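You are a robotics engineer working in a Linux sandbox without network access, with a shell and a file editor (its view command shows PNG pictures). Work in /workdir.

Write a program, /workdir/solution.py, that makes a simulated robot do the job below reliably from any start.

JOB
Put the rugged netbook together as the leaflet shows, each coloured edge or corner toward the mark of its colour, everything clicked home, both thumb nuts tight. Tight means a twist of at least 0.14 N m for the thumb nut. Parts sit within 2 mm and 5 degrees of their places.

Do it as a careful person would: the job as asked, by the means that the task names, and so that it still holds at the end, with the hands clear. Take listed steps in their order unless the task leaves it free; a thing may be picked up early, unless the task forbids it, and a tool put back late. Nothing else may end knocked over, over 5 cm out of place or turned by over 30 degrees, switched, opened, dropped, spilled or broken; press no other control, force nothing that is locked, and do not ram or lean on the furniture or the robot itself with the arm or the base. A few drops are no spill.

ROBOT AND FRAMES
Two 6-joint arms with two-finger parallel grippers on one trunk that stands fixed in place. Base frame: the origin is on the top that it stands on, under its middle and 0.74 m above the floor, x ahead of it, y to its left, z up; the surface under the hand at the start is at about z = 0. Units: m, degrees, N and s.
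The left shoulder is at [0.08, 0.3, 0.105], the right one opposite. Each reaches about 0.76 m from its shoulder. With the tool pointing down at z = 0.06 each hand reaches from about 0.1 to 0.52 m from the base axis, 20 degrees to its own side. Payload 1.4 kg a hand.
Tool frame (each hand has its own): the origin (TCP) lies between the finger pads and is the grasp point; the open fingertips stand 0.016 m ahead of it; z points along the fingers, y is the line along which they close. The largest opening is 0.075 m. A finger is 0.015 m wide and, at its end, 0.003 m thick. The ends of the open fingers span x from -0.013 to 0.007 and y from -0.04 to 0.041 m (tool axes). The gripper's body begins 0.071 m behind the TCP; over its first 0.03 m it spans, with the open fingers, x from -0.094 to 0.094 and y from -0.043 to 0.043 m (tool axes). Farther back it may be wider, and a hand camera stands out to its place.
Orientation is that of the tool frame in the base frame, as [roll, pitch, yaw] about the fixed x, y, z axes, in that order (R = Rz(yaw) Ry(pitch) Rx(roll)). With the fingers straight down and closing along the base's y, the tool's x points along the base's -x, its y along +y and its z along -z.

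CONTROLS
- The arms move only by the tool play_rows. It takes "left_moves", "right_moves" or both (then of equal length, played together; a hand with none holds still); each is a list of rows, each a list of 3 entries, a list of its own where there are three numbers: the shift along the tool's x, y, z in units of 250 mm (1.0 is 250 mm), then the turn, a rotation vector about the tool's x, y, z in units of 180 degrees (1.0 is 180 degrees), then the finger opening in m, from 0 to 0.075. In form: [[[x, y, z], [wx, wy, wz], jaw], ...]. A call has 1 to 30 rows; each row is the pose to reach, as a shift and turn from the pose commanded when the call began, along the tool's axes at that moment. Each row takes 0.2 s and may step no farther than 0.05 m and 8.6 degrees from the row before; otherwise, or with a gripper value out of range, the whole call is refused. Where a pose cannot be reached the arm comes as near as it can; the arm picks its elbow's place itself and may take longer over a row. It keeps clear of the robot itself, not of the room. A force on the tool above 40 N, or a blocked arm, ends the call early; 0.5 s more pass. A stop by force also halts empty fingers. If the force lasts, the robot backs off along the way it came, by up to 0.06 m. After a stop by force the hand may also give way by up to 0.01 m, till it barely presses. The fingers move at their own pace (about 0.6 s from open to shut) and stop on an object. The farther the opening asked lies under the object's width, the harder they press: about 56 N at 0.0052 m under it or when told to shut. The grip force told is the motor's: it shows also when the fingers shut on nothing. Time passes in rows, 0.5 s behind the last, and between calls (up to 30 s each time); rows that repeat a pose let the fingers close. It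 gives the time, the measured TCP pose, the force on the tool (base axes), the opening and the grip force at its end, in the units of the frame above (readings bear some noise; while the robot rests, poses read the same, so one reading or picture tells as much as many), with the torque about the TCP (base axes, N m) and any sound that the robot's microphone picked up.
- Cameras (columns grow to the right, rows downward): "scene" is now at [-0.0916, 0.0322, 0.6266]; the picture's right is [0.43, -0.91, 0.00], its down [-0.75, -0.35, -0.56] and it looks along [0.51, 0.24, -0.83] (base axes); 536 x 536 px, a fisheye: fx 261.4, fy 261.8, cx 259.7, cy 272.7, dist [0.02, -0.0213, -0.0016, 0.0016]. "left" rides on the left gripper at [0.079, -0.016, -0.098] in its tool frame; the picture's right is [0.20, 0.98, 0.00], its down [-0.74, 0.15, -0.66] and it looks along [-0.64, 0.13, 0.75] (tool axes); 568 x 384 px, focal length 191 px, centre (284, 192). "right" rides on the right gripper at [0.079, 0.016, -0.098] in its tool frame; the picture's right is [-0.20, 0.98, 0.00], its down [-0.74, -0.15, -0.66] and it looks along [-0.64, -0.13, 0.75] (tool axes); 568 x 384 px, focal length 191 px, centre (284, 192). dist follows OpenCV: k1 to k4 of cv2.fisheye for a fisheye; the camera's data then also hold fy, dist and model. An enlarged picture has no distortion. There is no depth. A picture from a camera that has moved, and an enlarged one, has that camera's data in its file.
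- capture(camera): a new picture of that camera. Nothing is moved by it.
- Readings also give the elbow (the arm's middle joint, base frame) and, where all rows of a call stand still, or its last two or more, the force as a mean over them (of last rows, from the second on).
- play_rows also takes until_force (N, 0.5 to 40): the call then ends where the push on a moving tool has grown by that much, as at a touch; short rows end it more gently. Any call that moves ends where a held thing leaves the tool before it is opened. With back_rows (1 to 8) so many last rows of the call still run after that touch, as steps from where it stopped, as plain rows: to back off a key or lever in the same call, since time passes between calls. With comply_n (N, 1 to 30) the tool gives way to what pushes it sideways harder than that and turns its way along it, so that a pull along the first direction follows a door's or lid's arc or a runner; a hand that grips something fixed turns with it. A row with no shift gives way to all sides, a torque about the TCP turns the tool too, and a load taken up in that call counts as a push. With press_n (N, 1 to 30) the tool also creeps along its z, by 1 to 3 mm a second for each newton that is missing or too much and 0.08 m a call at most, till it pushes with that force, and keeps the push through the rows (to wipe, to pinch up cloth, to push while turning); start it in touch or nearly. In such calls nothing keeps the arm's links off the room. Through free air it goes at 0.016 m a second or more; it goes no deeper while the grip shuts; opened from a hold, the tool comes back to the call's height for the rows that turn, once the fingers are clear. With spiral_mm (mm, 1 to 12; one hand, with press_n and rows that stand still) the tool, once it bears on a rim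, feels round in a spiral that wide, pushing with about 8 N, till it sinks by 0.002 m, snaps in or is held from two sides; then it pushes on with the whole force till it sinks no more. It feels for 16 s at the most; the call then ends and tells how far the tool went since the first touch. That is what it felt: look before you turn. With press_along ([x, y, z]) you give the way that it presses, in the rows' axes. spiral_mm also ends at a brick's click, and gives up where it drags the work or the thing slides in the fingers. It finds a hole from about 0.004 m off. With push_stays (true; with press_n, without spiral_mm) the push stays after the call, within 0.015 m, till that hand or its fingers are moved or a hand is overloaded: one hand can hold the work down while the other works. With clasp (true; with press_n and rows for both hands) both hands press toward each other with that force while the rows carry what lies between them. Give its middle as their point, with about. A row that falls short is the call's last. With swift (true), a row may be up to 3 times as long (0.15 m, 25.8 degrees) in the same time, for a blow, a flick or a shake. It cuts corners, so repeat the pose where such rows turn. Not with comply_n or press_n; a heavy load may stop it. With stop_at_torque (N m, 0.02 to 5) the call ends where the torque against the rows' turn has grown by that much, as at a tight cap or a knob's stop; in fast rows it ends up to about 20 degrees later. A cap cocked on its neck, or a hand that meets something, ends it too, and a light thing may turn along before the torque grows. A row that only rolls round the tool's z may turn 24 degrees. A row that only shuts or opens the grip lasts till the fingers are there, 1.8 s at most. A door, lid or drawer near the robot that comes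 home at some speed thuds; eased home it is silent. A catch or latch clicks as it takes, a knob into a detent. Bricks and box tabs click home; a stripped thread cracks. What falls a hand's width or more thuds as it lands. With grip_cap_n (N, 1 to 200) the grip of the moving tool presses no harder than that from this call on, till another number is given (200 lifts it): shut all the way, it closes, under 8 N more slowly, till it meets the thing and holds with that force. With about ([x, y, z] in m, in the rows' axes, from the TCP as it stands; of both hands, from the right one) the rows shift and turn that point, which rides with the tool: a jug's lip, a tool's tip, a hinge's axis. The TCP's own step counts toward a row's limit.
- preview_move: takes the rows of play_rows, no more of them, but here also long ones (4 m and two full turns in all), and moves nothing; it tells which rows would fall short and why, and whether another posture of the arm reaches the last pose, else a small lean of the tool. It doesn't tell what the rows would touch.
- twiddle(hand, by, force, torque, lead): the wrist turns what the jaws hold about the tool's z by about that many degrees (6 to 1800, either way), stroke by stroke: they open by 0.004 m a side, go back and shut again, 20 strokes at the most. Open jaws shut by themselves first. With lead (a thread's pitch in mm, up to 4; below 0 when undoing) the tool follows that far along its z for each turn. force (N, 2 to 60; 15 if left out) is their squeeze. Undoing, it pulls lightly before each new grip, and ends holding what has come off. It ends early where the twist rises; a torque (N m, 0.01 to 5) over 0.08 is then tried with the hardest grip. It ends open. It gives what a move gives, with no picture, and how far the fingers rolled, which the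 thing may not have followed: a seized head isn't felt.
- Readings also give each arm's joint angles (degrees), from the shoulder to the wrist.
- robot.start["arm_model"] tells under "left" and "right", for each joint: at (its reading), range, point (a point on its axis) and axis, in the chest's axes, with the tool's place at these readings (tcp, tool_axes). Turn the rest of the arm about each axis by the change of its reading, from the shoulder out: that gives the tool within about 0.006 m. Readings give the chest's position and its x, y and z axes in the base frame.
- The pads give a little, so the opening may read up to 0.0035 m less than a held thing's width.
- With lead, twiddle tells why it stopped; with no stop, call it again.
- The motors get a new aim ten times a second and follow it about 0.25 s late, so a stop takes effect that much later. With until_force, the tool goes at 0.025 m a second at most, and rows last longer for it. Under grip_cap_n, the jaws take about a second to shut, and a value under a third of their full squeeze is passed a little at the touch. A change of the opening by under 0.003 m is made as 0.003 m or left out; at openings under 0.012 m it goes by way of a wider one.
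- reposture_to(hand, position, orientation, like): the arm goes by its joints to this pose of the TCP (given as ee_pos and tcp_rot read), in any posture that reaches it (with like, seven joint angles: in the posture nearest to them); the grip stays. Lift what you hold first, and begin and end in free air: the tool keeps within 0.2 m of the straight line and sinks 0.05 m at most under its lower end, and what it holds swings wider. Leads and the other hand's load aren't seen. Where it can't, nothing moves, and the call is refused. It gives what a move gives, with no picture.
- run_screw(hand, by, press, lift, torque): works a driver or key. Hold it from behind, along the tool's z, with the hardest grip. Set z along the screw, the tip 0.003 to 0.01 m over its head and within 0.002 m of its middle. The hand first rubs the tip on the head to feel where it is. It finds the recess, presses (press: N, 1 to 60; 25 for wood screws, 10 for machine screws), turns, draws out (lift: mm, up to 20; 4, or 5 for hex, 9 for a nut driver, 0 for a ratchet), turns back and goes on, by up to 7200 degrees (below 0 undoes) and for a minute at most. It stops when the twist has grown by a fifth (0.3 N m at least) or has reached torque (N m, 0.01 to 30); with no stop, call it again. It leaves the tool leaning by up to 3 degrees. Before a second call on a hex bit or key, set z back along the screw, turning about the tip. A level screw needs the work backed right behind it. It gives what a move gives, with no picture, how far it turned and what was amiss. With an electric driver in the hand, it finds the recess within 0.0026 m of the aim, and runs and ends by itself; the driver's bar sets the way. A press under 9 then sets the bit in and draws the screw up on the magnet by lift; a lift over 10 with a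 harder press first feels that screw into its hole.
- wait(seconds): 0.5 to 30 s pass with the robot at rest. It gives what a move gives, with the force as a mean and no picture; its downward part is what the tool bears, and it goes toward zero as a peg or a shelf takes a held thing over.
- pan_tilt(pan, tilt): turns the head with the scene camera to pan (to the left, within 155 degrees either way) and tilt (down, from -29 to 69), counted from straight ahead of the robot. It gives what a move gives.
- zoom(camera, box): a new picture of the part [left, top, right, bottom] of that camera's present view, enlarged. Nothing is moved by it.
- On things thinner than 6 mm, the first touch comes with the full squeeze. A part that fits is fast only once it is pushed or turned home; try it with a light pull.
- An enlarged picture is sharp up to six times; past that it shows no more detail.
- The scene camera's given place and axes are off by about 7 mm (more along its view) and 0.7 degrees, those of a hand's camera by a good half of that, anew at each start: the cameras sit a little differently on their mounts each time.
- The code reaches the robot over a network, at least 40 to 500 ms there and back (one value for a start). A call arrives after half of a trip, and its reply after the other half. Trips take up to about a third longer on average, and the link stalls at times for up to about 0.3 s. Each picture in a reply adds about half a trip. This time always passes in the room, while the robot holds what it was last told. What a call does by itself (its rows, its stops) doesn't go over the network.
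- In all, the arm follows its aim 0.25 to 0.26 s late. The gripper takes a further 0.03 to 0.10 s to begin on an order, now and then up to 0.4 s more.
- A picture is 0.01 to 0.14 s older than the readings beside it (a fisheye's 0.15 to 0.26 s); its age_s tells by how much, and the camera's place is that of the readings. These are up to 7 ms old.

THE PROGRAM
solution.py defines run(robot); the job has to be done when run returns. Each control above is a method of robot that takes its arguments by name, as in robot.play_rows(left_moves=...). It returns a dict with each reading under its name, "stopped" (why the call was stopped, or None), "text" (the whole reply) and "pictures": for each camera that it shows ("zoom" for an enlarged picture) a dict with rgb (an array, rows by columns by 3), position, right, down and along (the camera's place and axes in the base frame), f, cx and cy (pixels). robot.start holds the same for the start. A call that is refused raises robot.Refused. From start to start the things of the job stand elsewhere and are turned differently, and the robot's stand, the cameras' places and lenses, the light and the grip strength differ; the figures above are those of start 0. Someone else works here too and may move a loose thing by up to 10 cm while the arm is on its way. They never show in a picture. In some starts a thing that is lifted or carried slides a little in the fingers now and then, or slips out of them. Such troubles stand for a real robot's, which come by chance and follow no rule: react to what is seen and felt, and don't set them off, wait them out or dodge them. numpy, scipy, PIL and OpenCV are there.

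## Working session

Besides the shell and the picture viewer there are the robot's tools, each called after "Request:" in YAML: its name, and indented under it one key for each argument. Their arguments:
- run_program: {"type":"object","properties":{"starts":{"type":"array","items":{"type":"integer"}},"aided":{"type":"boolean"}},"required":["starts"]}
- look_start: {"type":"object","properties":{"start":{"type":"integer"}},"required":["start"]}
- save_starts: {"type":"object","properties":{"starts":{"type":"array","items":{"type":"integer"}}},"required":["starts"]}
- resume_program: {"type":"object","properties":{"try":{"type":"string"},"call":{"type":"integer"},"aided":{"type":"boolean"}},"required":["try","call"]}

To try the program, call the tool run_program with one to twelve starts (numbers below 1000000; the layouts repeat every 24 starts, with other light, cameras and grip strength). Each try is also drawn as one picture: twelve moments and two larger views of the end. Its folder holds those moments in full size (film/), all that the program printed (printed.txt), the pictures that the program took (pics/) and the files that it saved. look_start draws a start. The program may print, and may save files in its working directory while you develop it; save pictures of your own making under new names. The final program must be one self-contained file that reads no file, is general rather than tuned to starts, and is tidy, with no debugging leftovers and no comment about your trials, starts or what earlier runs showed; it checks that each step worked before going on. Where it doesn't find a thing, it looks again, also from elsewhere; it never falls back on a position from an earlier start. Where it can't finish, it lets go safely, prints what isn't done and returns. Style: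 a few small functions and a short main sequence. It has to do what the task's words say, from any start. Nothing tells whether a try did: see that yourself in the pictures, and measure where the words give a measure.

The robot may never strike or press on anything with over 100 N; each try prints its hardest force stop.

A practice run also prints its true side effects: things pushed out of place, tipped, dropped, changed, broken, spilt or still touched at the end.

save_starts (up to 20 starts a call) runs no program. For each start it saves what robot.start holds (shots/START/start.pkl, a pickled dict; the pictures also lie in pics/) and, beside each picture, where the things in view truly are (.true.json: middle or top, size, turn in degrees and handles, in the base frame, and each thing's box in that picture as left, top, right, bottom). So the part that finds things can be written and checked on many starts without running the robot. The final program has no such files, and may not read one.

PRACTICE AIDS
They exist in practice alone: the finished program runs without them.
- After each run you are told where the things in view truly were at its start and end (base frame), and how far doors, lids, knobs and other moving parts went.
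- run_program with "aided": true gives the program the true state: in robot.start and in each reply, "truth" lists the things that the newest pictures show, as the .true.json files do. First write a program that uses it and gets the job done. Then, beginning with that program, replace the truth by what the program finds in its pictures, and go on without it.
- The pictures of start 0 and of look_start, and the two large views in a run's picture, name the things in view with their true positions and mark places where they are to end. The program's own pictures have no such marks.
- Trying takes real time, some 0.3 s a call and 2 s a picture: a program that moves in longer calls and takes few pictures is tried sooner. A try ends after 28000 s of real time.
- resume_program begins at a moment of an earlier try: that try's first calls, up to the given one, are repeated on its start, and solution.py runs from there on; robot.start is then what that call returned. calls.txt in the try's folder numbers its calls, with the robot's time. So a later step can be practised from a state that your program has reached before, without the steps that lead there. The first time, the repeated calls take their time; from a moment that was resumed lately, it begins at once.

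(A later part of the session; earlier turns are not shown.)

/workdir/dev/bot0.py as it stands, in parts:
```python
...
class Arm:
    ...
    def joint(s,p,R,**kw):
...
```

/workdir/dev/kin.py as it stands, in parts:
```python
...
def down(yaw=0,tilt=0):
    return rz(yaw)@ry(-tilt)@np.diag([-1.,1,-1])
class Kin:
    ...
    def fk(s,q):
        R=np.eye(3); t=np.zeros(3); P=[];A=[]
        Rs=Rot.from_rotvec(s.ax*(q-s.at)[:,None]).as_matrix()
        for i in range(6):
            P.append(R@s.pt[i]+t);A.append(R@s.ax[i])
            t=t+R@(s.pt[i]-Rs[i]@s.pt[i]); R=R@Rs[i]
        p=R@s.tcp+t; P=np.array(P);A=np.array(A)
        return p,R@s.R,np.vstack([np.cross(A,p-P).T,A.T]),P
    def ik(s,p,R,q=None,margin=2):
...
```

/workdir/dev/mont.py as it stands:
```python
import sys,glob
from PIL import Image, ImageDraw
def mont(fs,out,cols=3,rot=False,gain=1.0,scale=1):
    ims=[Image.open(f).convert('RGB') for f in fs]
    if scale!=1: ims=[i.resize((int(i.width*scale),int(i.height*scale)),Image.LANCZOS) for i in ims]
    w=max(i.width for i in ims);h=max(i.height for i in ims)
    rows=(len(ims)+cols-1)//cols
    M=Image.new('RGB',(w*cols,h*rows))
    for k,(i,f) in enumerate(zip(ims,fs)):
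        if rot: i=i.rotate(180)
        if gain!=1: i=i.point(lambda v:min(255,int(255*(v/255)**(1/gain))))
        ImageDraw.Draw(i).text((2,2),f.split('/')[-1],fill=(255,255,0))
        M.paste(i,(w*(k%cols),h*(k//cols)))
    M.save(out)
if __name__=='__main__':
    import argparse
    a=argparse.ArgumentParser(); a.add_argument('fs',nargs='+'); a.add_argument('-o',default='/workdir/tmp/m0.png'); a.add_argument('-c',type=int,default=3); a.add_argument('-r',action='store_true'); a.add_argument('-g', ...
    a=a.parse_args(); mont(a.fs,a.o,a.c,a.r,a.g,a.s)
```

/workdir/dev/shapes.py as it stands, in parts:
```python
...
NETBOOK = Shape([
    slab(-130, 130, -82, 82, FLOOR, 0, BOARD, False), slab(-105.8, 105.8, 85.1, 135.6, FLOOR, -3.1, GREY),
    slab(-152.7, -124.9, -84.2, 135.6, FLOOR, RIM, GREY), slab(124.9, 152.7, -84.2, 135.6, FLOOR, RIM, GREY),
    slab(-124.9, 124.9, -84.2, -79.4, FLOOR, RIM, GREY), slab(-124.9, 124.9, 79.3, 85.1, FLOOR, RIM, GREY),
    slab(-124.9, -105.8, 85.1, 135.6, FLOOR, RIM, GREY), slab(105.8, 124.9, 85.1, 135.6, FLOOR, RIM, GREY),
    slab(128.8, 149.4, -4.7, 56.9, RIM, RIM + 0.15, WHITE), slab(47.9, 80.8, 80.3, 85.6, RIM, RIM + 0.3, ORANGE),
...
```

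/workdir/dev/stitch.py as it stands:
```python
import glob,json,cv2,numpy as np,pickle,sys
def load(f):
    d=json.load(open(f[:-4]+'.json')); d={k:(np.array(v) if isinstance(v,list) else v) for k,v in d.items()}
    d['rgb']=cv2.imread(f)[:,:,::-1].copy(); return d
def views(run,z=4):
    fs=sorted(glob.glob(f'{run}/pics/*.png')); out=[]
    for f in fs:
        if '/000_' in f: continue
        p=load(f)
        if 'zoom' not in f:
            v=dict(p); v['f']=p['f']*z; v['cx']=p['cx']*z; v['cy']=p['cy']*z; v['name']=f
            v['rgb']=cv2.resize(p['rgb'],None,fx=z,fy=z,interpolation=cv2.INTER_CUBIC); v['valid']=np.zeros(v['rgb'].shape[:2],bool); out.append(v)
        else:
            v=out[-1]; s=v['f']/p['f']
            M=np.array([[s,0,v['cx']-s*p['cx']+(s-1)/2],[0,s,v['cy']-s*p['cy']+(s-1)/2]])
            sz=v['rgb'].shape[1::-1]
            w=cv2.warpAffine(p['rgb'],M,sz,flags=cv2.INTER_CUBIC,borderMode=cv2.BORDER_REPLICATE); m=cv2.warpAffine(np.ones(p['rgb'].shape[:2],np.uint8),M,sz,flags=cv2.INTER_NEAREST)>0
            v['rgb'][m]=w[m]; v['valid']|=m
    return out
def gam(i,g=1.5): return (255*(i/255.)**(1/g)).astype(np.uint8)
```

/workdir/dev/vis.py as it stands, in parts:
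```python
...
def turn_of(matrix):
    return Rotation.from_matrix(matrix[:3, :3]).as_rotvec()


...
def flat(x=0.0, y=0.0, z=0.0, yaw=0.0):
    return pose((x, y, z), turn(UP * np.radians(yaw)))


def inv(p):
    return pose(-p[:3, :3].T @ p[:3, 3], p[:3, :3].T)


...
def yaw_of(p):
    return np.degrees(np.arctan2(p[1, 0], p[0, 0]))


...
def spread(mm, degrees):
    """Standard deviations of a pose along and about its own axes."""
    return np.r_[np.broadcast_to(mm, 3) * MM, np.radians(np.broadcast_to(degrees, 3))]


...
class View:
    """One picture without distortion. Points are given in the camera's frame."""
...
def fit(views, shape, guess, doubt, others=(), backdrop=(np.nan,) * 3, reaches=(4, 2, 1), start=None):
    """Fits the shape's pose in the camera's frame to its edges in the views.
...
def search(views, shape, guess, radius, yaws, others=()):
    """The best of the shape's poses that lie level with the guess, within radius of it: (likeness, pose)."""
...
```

View /workdir/start0/pics/000_scene.png

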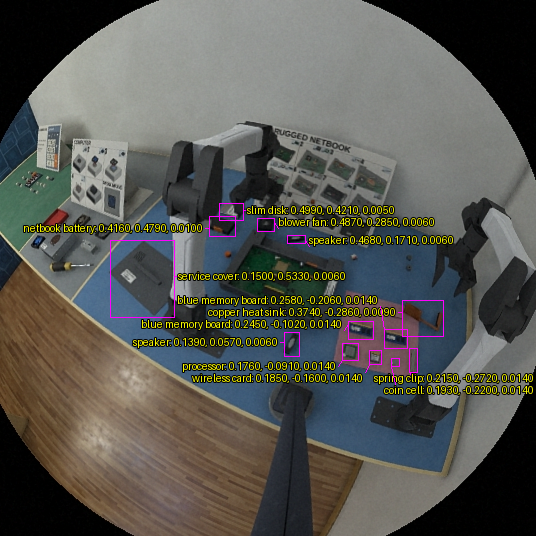

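```bash
cd /workdir; ls runs/008_start0/pics | head -40; cat runs/008_start0/printed.txt | head -30; python -c "
import pickle
L=pickle.load(open('runs/008_start0/log.pkl','rb'))
print(len(L)); print(L[0]['r']['text']); 
s=pickle.load(open('shots/0/start.pkl','rb')); print(s.keys()); print(s['arm_model'])
"; cd dev; python mont.py -r -g 1.3 -c 3 $(ls ../runs/008_start0/pics/*zoom*.png)
```

```text
000_left.json
000_left.png
000_right.json
000_right.png
000_scene.json
000_scene.png
002_left.json
002_left.png
003_zoom.json
003_zoom.png
005_left.json
005_left.png
006_zoom.json
006_zoom.png
009_left.json
009_left.png
010_zoom.json
010_zoom.png
012_left.json
012_left.png
013_zoom.json
013_zoom.png
015_right.json
015_right.png
016_zoom.json
016_zoom.png
019_right.json
019_right.png
020_zoom.json
020_zoom.png
022_right.json
022_right.png
023_zoom.json
023_zoom.png
025_right.json
025_right.png
026_zoom.json
026_zoom.png
030_left.json
030_left.png
 left t 15.6 err [-1.9  0.5 -3.5] [-0.2  2.1 -1.5] F [4.2, -3.5, 1.8] w 0.0747 [26.  16.3 92.8 72.8 89.  24.5]
 left t 61.1 err [3.4 3.2 0.7] [-0.1 -1.8 -0.9] F [-4.1, 3.4, -2.0] w 0.0747 [38.8 19.5 84.7 74.3 91.  37.9]
 left t 61.9 err [0.5 4.4 0.8] [ 0.3 -1.1 -0.4] F [-4.0, 2.7, -2.2] w 0.0747 [38.9 19.5 84.6 75.2 90.9 38.5]
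 right t 65.1 err [ 1.3 -5.5 -2.1] [-1.6  1.6 -2.1] F [4.6, 1.3, 2.7] w 0.075 [ 34.8   1.9  85.5  72.   63.  -47.5]
 left t 67.6 err [ 0.   1.4 -3.7] [ 1.3  0.6 -1.8] F [3.0, -4.2, 1.4] w 0.0747 [36.3 12.8 94.4 74.  90.7 94.5]
 right t 68.4 err [ 1.4 -4.5 -2.2] [-1.3  1.2 -1.3] F [3.2, 1.8, 2.6] w 0.075 [ 34.9   1.8  85.6  71.9  62.7 -48.4]
50
t: 1.4
left_ee_pos: [0.3977, 0.2932, 0.1138]
left_tcp_rot: [-179.1, -0.5, -179.6]
left_ft_force: [-1.3, -0.2, -1.5]
left_mean force: [-0.09, 0.03, -0.22]
left_torque: [-0.02, 0.02, -0.02]
left_width: 0.075
left_grip_force: 0.1
left_joint angles: [0.6, 25.0, 0.0, 76.6, 78.9, 89.1, 0.9]
left_elbow: [0.192, 0.299, 0.344]
right_ee_pos: [0.399, -0.2941, 0.1217]
right_tcp_rot: [179.4, -0.8, 179.5]
right_ft_force: [-0.4, 0.6, 0.1]
right_mean force: [0.11, -0.03, 0.0]
right_torque: [-0.01, -0.03, -0.03]
right_width: 0.075
right_grip_force: 0.1
right_joint angles: [0.5, 25.9, 0.0, 73.6, 81.4, 89.3, 1.1]
right_elbow: [0.1949, -0.2989, 0.3429]
left joints allow a turn about the tool's z of: [120.0, -120.0]
chest position: [0.0001, -0.0, 0.1048]
chest axes: [[1.0, 0.0, 0.0], [0.0, 1.0, 0.0], [0.0, 0.0, 1.0]]
head pan, tilt: [25.2, 56.0]
dict_keys(['stopped', 'text', 't', 'left_ee_pos', 'left_tcp_rot', 'left_ft_force', 'left_torque', 'left_width', 'left_grip_force', 'left_joint angles', 'left_elbow', 'right_ee_pos', 'right_tcp_rot', 'right_ft_force', 'right_torque', 'right_width', 'right_grip_force', 'right_joint angles', 'right_elbow', 'chest position', 'chest axes', 'head pan, tilt', 'pictures', 'arm_model'])
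{'left': {'at': [0.54, 25.03, 0.0, 76.56, 78.89, 89.08, 0.94], 'range': [[-148.0, 173.0], [-88.0, 118.0], [0.0, 0.0], [2.0, 175.0], [-88.0, 88.0], [2.0, 178.0], [-118.0, 118.0]], 'point': [[0.06, 0.3, -0.0409], [0.08, 0.2998, 0.0], [0.08, 0.2998, 0.0], [0.1917, 0.2987, 0.2392], [0.4437, 0.2964, 0.2488], [0.4826, 0.296, 0.1745], [0.4428, 0.2959, 0.1395]], 'axis': [[0.0, 0.0, -1.0], [0.0094, 1.0, 0.0], [0.0, 0.0, 0.0], [0.0094, 1.0, 0.0], [0.0094, 1.0, 0.0], [0.9999, -0.0094, -0.0084], [0.0085, 0.016, 0.9998]], 'slides': [False, False, False, False, False, False, False], 'tcp': [0.3977, 0.2934, 0.0089], 'tool_axes': [[-0.9999, -0.0071, 0.0087], [-0.0072, 0.9998, -0.0159], [-0.0085, -0.016, -0.9998]]}, 'right': {'at': [0.5, 25.86, 0.0, 73.59, 81.4, 89.36, 1.05], 'range': [[-148.0, 173.0], [-88.0, 118.0], [0.0, 0.0], [2.0, 175.0], [-88.0, 88.0], [2.0, 178.0], [-118.0, 118.0]], 'point': [[0.06, -0.3, -0.0409], [0.08, -0.2998, 0.0], [0.08, -0.2998, 0.0], [0.1952, -0.2988, 0.2376], [0.4467, -0.2966, 0.2565], [0.4851, -0.2963, 0.1819], [0.445, -0.2963, 0.1472]], 'axis': [[0.0, 0.0, 1.0], [-0.0087, 1.0, 0.0], [0.0, 0.0, 0.0], [-0.0087, 1.0, 0.0], [-0.0087, 1.0, 0.0], [-0.9999, -0.0087, 0.0149], [-0.015, 0.011, -0.9998]], 'slides': [False, False, False, False, False, False, False], 'tcp': [0.3991, -0.2944, 0.0169], 'tool_axes': [[-0.9998, 0.0096, 0.0151], [0.0098, 0.9999, 0.0109], [-0.015, 0.011, -0.9998]]}}
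```

View /workdir/tmp/m0.png

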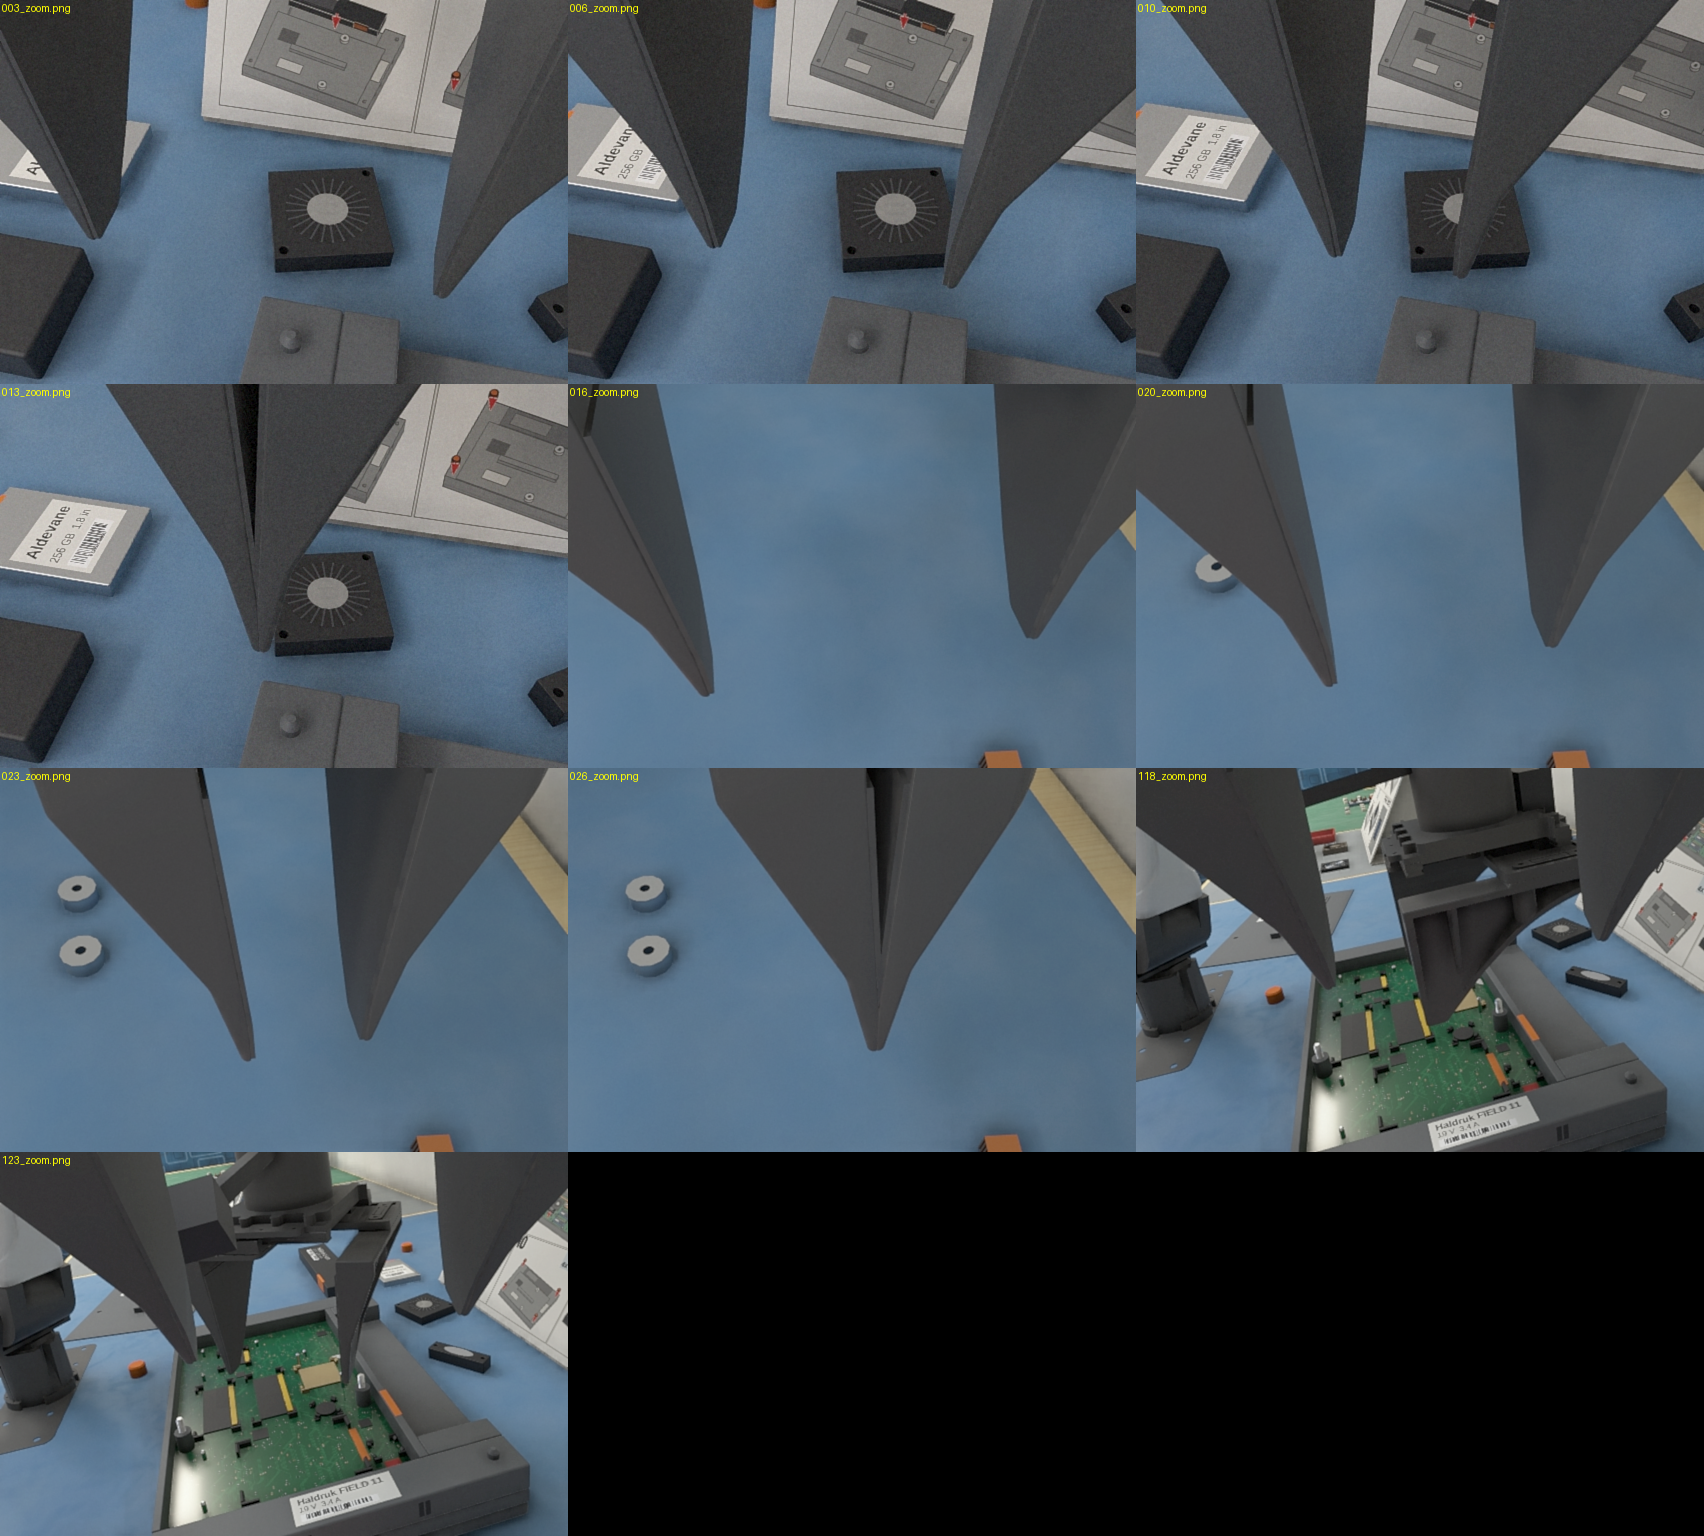

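```bash
cd /workdir/dev; cat > an008.py <<'E'
from tools import *
from shapes import *
from kin import Kin
np.set_printoptions(precision=2,suppress=True,linewidth=200)
L=pickle.load(open('../runs/008_start0/log.pkl','rb'))
s=pickle.load(open('../shots/0/start.pkl','rb'))
K=Kin(s,'left')
N=flat(0.284,0.152,0.021,-90)
P=pickle.load(open('../tmp/ch3.pkl','rb'))
rows=[]
place=None
for e in L:
    if e['tag'] not in('cycle','rest'): continue
    q=np.array(e['r']['left_joint angles'])[[0,1,3,4,5,6]]
    qc=np.degrees(K.ik(e['cp'],e['cR'],np.radians(q),margin=0))
    if e['pic'] is None: print('rest',q-qc); continue
    v=View(e['pic'])
    g=inv(v.told)@N
    if place is None:
        sc,g=search([v],NETBOOK,g,0.03,range(-12,13,3)); print(sc)
        place,sh,cov=fit([v],NETBOOK,g,spread(10,3),reaches=(8,4,2,1,1))
    else:
        place,sh,cov=fit([v],NETBOOK,inv(v.told)@N,spread(10,3),reaches=(4,2,1,1))
    N=v.told@place
    rows.append((qc,q,v.told,place,e['r']))
    print(qc,'|',q-qc,'| %.2f'%sh,N[:3,3]*1000,np.degrees(turn_of(N@flat(yaw=90))),e['r']['left_ft_force'])
pickle.dump(rows,open('../tmp/cycle.pkl','wb'))
E
python an008.py
```

```text
0.7481627
[26.26 14.78 93.47 70.03 89.99 26.27] | [-0.06  1.42 -0.57  0.77 -0.79 -0.47] | 0.88 [283.9  154.57  28.31] [0.3  1.02 1.06] [4.5, -2.4, 0.2]
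[26.66 15.18 93.88 69.01 90.98 27.76] | [-0.36  1.02 -0.58  0.69 -1.18 -1.06] | 0.89 [283.58 153.99  28.1 ] [0.31 1.02 1.01] [4.5, -2.1, 0.4]
[27.06 15.58 94.28 68.01 91.99 29.26] | [-0.46  0.62 -0.68  0.69 -1.09 -0.96] | 0.90 [283.3  153.63  28.06] [0.33 1.03 0.95] [3.3, -0.8, 1.3]
[27.47 15.98 94.68 67.01 93.   30.76] | [-0.47  0.22 -0.98  0.89 -1.   -0.96] | 0.93 [282.86 153.63  28.  ] [0.33 1.05 0.97] [3.6, -0.4, 2.5]
[27.87 16.37 95.09 66.01 94.   32.26] | [-0.47 -0.17 -0.89  0.89 -1.2  -0.96] | 0.91 [282.77 153.6   27.93] [0.33 1.01 0.92] [2.0, 0.3, 2.1]
[27.67 16.18 94.88 66.52 93.5  31.51] | [-0.27  0.02 -0.68  0.28 -0.6  -0.11] | 0.91 [282.63 153.68  28.03] [0.31 1.04 0.9 ] [3.2, -0.8, 1.9]
[27.47 15.98 94.68 67.02 93.   30.76] | [-0.17  0.22 -0.48 -0.22 -0.1   0.54] | 0.91 [282.55 153.86  28.2 ] [0.28 1.09 0.87] [2.3, -1.4, 1.4]
[27.27 15.78 94.48 67.51 92.5  30.02] | [-0.07  0.42 -0.28 -0.61  0.3   0.88] | 0.89 [282.79 154.23  28.32] [0.21 1.14 0.95] [1.0, -1.0, 0.4]
[27.07 15.57 94.29 68.   92.   29.27] | [ 0.03  0.63 -0.09 -0.9   0.7   0.93] | 0.91 [282.58 154.25  28.55] [0.16 1.25 1.06] [0.3, -1.0, 0.4]
[26.87 15.37 94.1  68.5  91.5  28.52] | [ 0.23  0.83  0.1  -0.9   0.9   0.78] | 0.90 [283.04 154.42  28.83] [0.11 1.24 1.06] [1.3, -0.8, -1.0]
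[26.68 15.16 93.91 69.   91.01 27.77] | [ 0.42  1.04  0.29 -0.6   1.09  0.73] | 0.92 [283.24 154.63  28.54] [0.14 1.23 1.15] [-0.1, -0.7, -1.4]
[26.47 14.98 93.68 69.51 90.5  27.01] | [ 0.33  1.22  0.52 -0.91  0.7   0.69] | 0.90 [282.92 154.67  28.92] [0.16 1.27 1.12] [1.2, -2.4, -0.8]
[26.27 14.78 93.48 70.01 90.   26.26] | [ 0.33  1.32  0.72 -0.61  0.9   0.54] | 0.87 [283.28 154.82  28.64] [0.14 1.3  1.16] [0.5, -1.1, -2.2]
[26.07 14.58 93.28 70.51 89.5  25.51] | [ 0.33  1.22  0.92 -1.01  1.    0.89] | 0.86 [283.54 154.85  28.91] [0.14 1.29 1.13] [0.4, -1.3, -1.6]
[25.87 14.38 93.08 71.01 89.   24.76] | [ 0.23  1.42  1.12 -0.91  0.8   0.74] | 0.86 [283.41 155.09  29.24] [0.14 1.33 1.12] [-0.2, -0.8, -1.8]
[25.67 14.18 92.88 71.51 88.5  24.01] | [ 0.33  1.62  1.12 -0.71  0.8   0.69] | 0.87 [283.27 155.21  29.22] [0.16 1.36 1.15] [-0.6, 0.0, -2.2]
[25.47 13.98 92.68 72.01 88.   23.26] | [ 0.33  1.12  1.22 -1.11  1.    0.74] | 0.87 [283.41 155.33  28.73] [0.15 1.33 1.08] [0.5, -1.5, -2.5]
[25.27 13.78 92.48 72.51 87.5  22.51] | [ 0.33  1.02  1.42 -1.11  1.1   0.99] | 0.87 [283.4  155.23  28.74] [0.14 1.41 1.12] [-0.3, -1.6, -2.2]
[25.07 13.58 92.28 73.01 87.   21.76] | [ 0.43  1.22  1.12 -0.81  1.1   0.84] | 0.87 [283.51 155.42  28.64] [0.15 1.4  1.12] [-0.3, -0.6, -2.1]
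[24.87 13.38 92.08 73.51 86.5  21.01] | [ 0.43  1.42  1.12 -0.61  1.1   0.99] | 0.87 [283.48 155.18  28.78] [0.21 1.36 1.07] [-1.9, -0.6, -2.1]
[24.67 13.18 91.88 74.01 86.   20.26] | [ 0.23  1.32  1.22 -0.81  1.    0.84] | 0.86 [283.52 155.58  28.83] [0.18 1.33 1.11] [0.3, -0.9, -3.4]
[24.87 13.38 92.08 73.51 86.5  21.01] | [ 0.03  1.12  0.92 -0.31  0.4  -0.01] | 0.88 [284.06 154.94  28.46] [0.18 1.21 1.13] [0.2, -0.8, -1.4]
[25.07 13.58 92.28 73.01 87.   21.76] | [-0.07  0.92  0.72  0.19 -0.   -0.76] | 0.89 [284.09 154.28  28.21] [0.21 1.22 1.07] [0.1, -0.3, -1.6]
[25.27 13.78 92.48 72.51 87.5  22.51] | [-0.07  0.72  0.52  0.69 -0.4  -0.91] | 0.86 [284.   154.33  27.94] [0.31 1.12 0.98] [-0.4, 0.2, -1.1]
[25.47 13.98 92.68 72.01 88.   23.26] | [-0.27  0.52  0.32  0.79 -0.8  -0.86] | 0.87 [284.04 154.18  28.02] [0.34 1.11 0.94] [1.2, -1.0, -0.4]
[25.67 14.18 92.87 71.52 88.49 24.02] | [-0.37  0.32  0.13  0.78 -0.79 -0.72] | 0.89 [283.79 154.28  27.86] [0.38 1.11 0.94] [1.7, 0.2, 0.6]
[25.87 14.38 93.07 71.02 88.99 24.77] | [-0.37  0.12 -0.07  0.98 -0.99 -0.67] | 0.87 [283.84 154.39  27.79] [0.34 1.1  0.92] [0.0, 0.5, 0.5]
[26.07 14.58 93.28 70.51 89.49 25.51] | [-0.47 -0.08 -0.28  0.79 -0.89 -1.01] | 0.89 [283.58 154.25  27.68] [0.33 1.06 0.91] [0.8, 0.3, 1.2]
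[26.27 14.77 93.49 70.01 89.99 26.26] | [-0.47 -0.17 -0.49  0.99 -0.99 -0.96] | 0.91 [283.16 154.32  27.69] [0.32 1.15 0.92] [0.1, 0.2, 1.0]
[26.47 14.97 93.7  69.51 90.5  27.01] | [-0.57 -0.37 -0.7   0.89 -1.2  -0.91] | 0.91 [283.19 153.89  27.43] [0.33 1.16 0.92] [-0.2, 0.9, 1.6]
[26.67 15.16 93.9  69.01 91.01 27.76] | [-0.37 -0.56 -0.9   0.69 -1.01 -0.76] | 0.91 [283.12 154.04  27.45] [0.33 1.1  0.93] [1.2, 0.4, 1.8]
[26.87 15.38 94.08 68.51 91.5  28.51] | [-0.47 -0.78 -0.98  0.99 -0.9  -1.01] | 0.92 [282.72 153.95  27.28] [0.34 1.14 0.91] [-0.4, 0.8, 0.5]
[27.07 15.58 94.28 68.01 92.   29.26] | [-0.37 -0.98 -0.88  0.89 -0.9  -0.76] | 0.91 [282.8  153.99  27.47] [0.35 1.18 0.92] [-0.8, 0.8, 0.5]
[27.27 15.78 94.48 67.51 92.5  30.01] | [-0.27 -0.78 -1.08  1.19 -0.8  -0.71] | 0.93 [282.71 153.95  27.4 ] [0.38 1.11 0.97] [0.2, 0.9, 1.3]
[27.47 15.98 94.68 67.01 93.   30.76] | [-0.47 -0.98 -0.88  0.79 -1.   -0.76] | 0.92 [282.75 153.84  27.42] [0.32 1.06 0.94] [0.9, 1.7, 2.3]
[27.67 16.18 94.88 66.51 93.5  31.51] | [-0.47 -1.18 -0.68  0.69 -1.   -1.11] | 0.91 [282.71 153.66  27.64] [0.35 1.11 0.92] [0.1, 1.0, 2.0]
[27.87 16.38 95.08 66.01 94.   32.26] | [-0.47 -0.98 -0.88  1.09 -0.9  -1.06] | 0.91 [282.54 153.58  27.56] [0.37 1.06 0.92] [-1.3, 0.7, 0.9]
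rest [-0.37 -0.88 -0.78  0.99 -0.9  -0.86]
rest [-0.37 -0.76 -0.81  0.99 -0.9  -0.86]
rest [-0.37 -0.76 -0.71  1.   -0.9  -0.86]
```

```bash
cd /workdir; for r in 002 003 004 005; do echo $r; ls runs/${r}_start0/pics/*.png | wc -l; grep -c zoom runs/${r}_start0/calls.txt; done; head -c 1500 runs/002_start0/calls.txt; echo; cat runs/002_start0/pics/$(ls runs/002_start0/pics | grep zoom.json | head -1); cd dev; cat > an_k.py <<'E'
from tools import *
from kin import Kin
np.set_printoptions(precision=3,suppress=True,linewidth=200)
rows=pickle.load(open('../tmp/cycle.pkl','rb'))
s=pickle.load(open('../shots/0/start.pkl','rb'))
K=Kin(s,'left')
E=[];T=[]
for qc,q,told,place,r in rows:
    J=K.fk(np.radians(q))[2]
    T.append(J.T@np.r_[r['left_ft_force'],r['left_torque']]); E.append(np.radians(q-qc))
E=np.array(E);T=np.array(T)
for j in range(6):
    A=np.c_[E[:,j],np.ones(len(E))]; c=np.linalg.lstsq(A,T[:,j],rcond=None)[0]; print(j,c,np.std(T[:,j]-A@c))
E
python an_k.py
```

```text
002
8
5
003
12
7
004
19
12
005
16
10
1 0.1 s zoom
2 0.2 s zoom
3 0.3 s zoom
4 0.4 s zoom
5 0.5 s zoom
6 1.8 s pan_tilt

{"position": [-0.0916, 0.0322, 0.6266], "right": [0.4252, -0.9051, 0.0], "down": [-0.7507, -0.3527, -0.5586], "along": [0.5055, 0.2375, -0.8295], "f": 777.9, "cx": -0.9, "cy": 625.4, "age_s": 0.195}0 [30.334  0.05 ] 0.13927212921714346
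1 [22.236 -0.158] 0.2801665498985256
2 [26.286 -0.223] 0.44009231384672237
3 [ 5.96  -0.228] 0.36308951472274337
4 [-2.351 -0.022] 0.07096023170870677
5 [5.154 0.027] 0.04122134710136304
```

```bash
cd /workdir/dev; cat > gather1.py <<'E'
import sys; sys.path.insert(0,'/workdir/dev')
from bot0 import *
import vis, shapes, time
LOG=[]
def note(A,tag,pic=True,**kw):
    p=A.robot.capture(camera=A.h)['pictures'][A.h] if pic else None
    LOG.append(dict(tag=tag,h=A.h,cp=A.cp,cR=A.cR,r={k:v for k,v in A.r.items() if k!='pictures'},pic=p,**kw))
def scene(robot,tag):
    for pan,tilt in ((55,48),(20,45),(-20,45),(0,69)):
        robot.pan_tilt(pan=pan,tilt=tilt); robot.wait(seconds=0.5)
        p=robot.zoom(camera='scene',box=[148,148,388,388])['pictures']['zoom']
        LOG.append(dict(tag=tag,pic=p))
def run(robot):
    print('wall',time.time())
    L=Arm(robot,'left'); R=Arm(robot,'right')
    scene(robot,'scene0')
    views=[vis.View(e['pic']) for e in LOG]
    v=views[1]
    g=vis.inv(v.told)@vis.flat(0.29,0.12,0.021,-90)
    sc,g=vis.search([v],shapes.NETBOOK,g,0.16,range(-24,25,4))
    N=v.told@g; print('chassis',sc,N[:3,3],vis.yaw_of(N))
    c=N[:3,3]
    rng=np.random.default_rng(1)
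    for A,sg in ((L,1),(R,-1)):
        home=A.cp.copy(),A.cR.copy()
        n=0
        for k in range(400):
            p=np.array([rng.uniform(0.16,0.38),c[1]+rng.uniform(-.22,.22),rng.uniform(.085,.14)])
            head=np.degrees(np.arctan2(p[1]-sg*.3,p[0]-.06))
            Rm=down(head+rng.uniform(-100,100),rng.choice([0,0,10,20]))
            if np.hypot(p[0]-.06,p[1]-sg*.3)<.17 or np.hypot(p[0]-.06,p[1]+sg*.3)<.25: continue
            cam=p+Rm@[.079,0,-.098]; look=Rm@[-.64,0,.75]; d=c-cam; 
            if d@look/np.linalg.norm(d)<.85 or np.linalg.norm(d)>.34 or A.k.ik(p,Rm,margin=4) is None: continue
            A.joint(p,Rm); note(A,'view'); n+=1
            if n==12: break
        A.joint(*home)
    print('wall',time.time())
    pickle.dump(LOG,open('log.pkl','wb'))
    pickle.dump({k:v for k,v in robot.start.items()},open('start.pkl','wb'))
E
cp gather1.py ../solution.py
```

```text
(no output)
```

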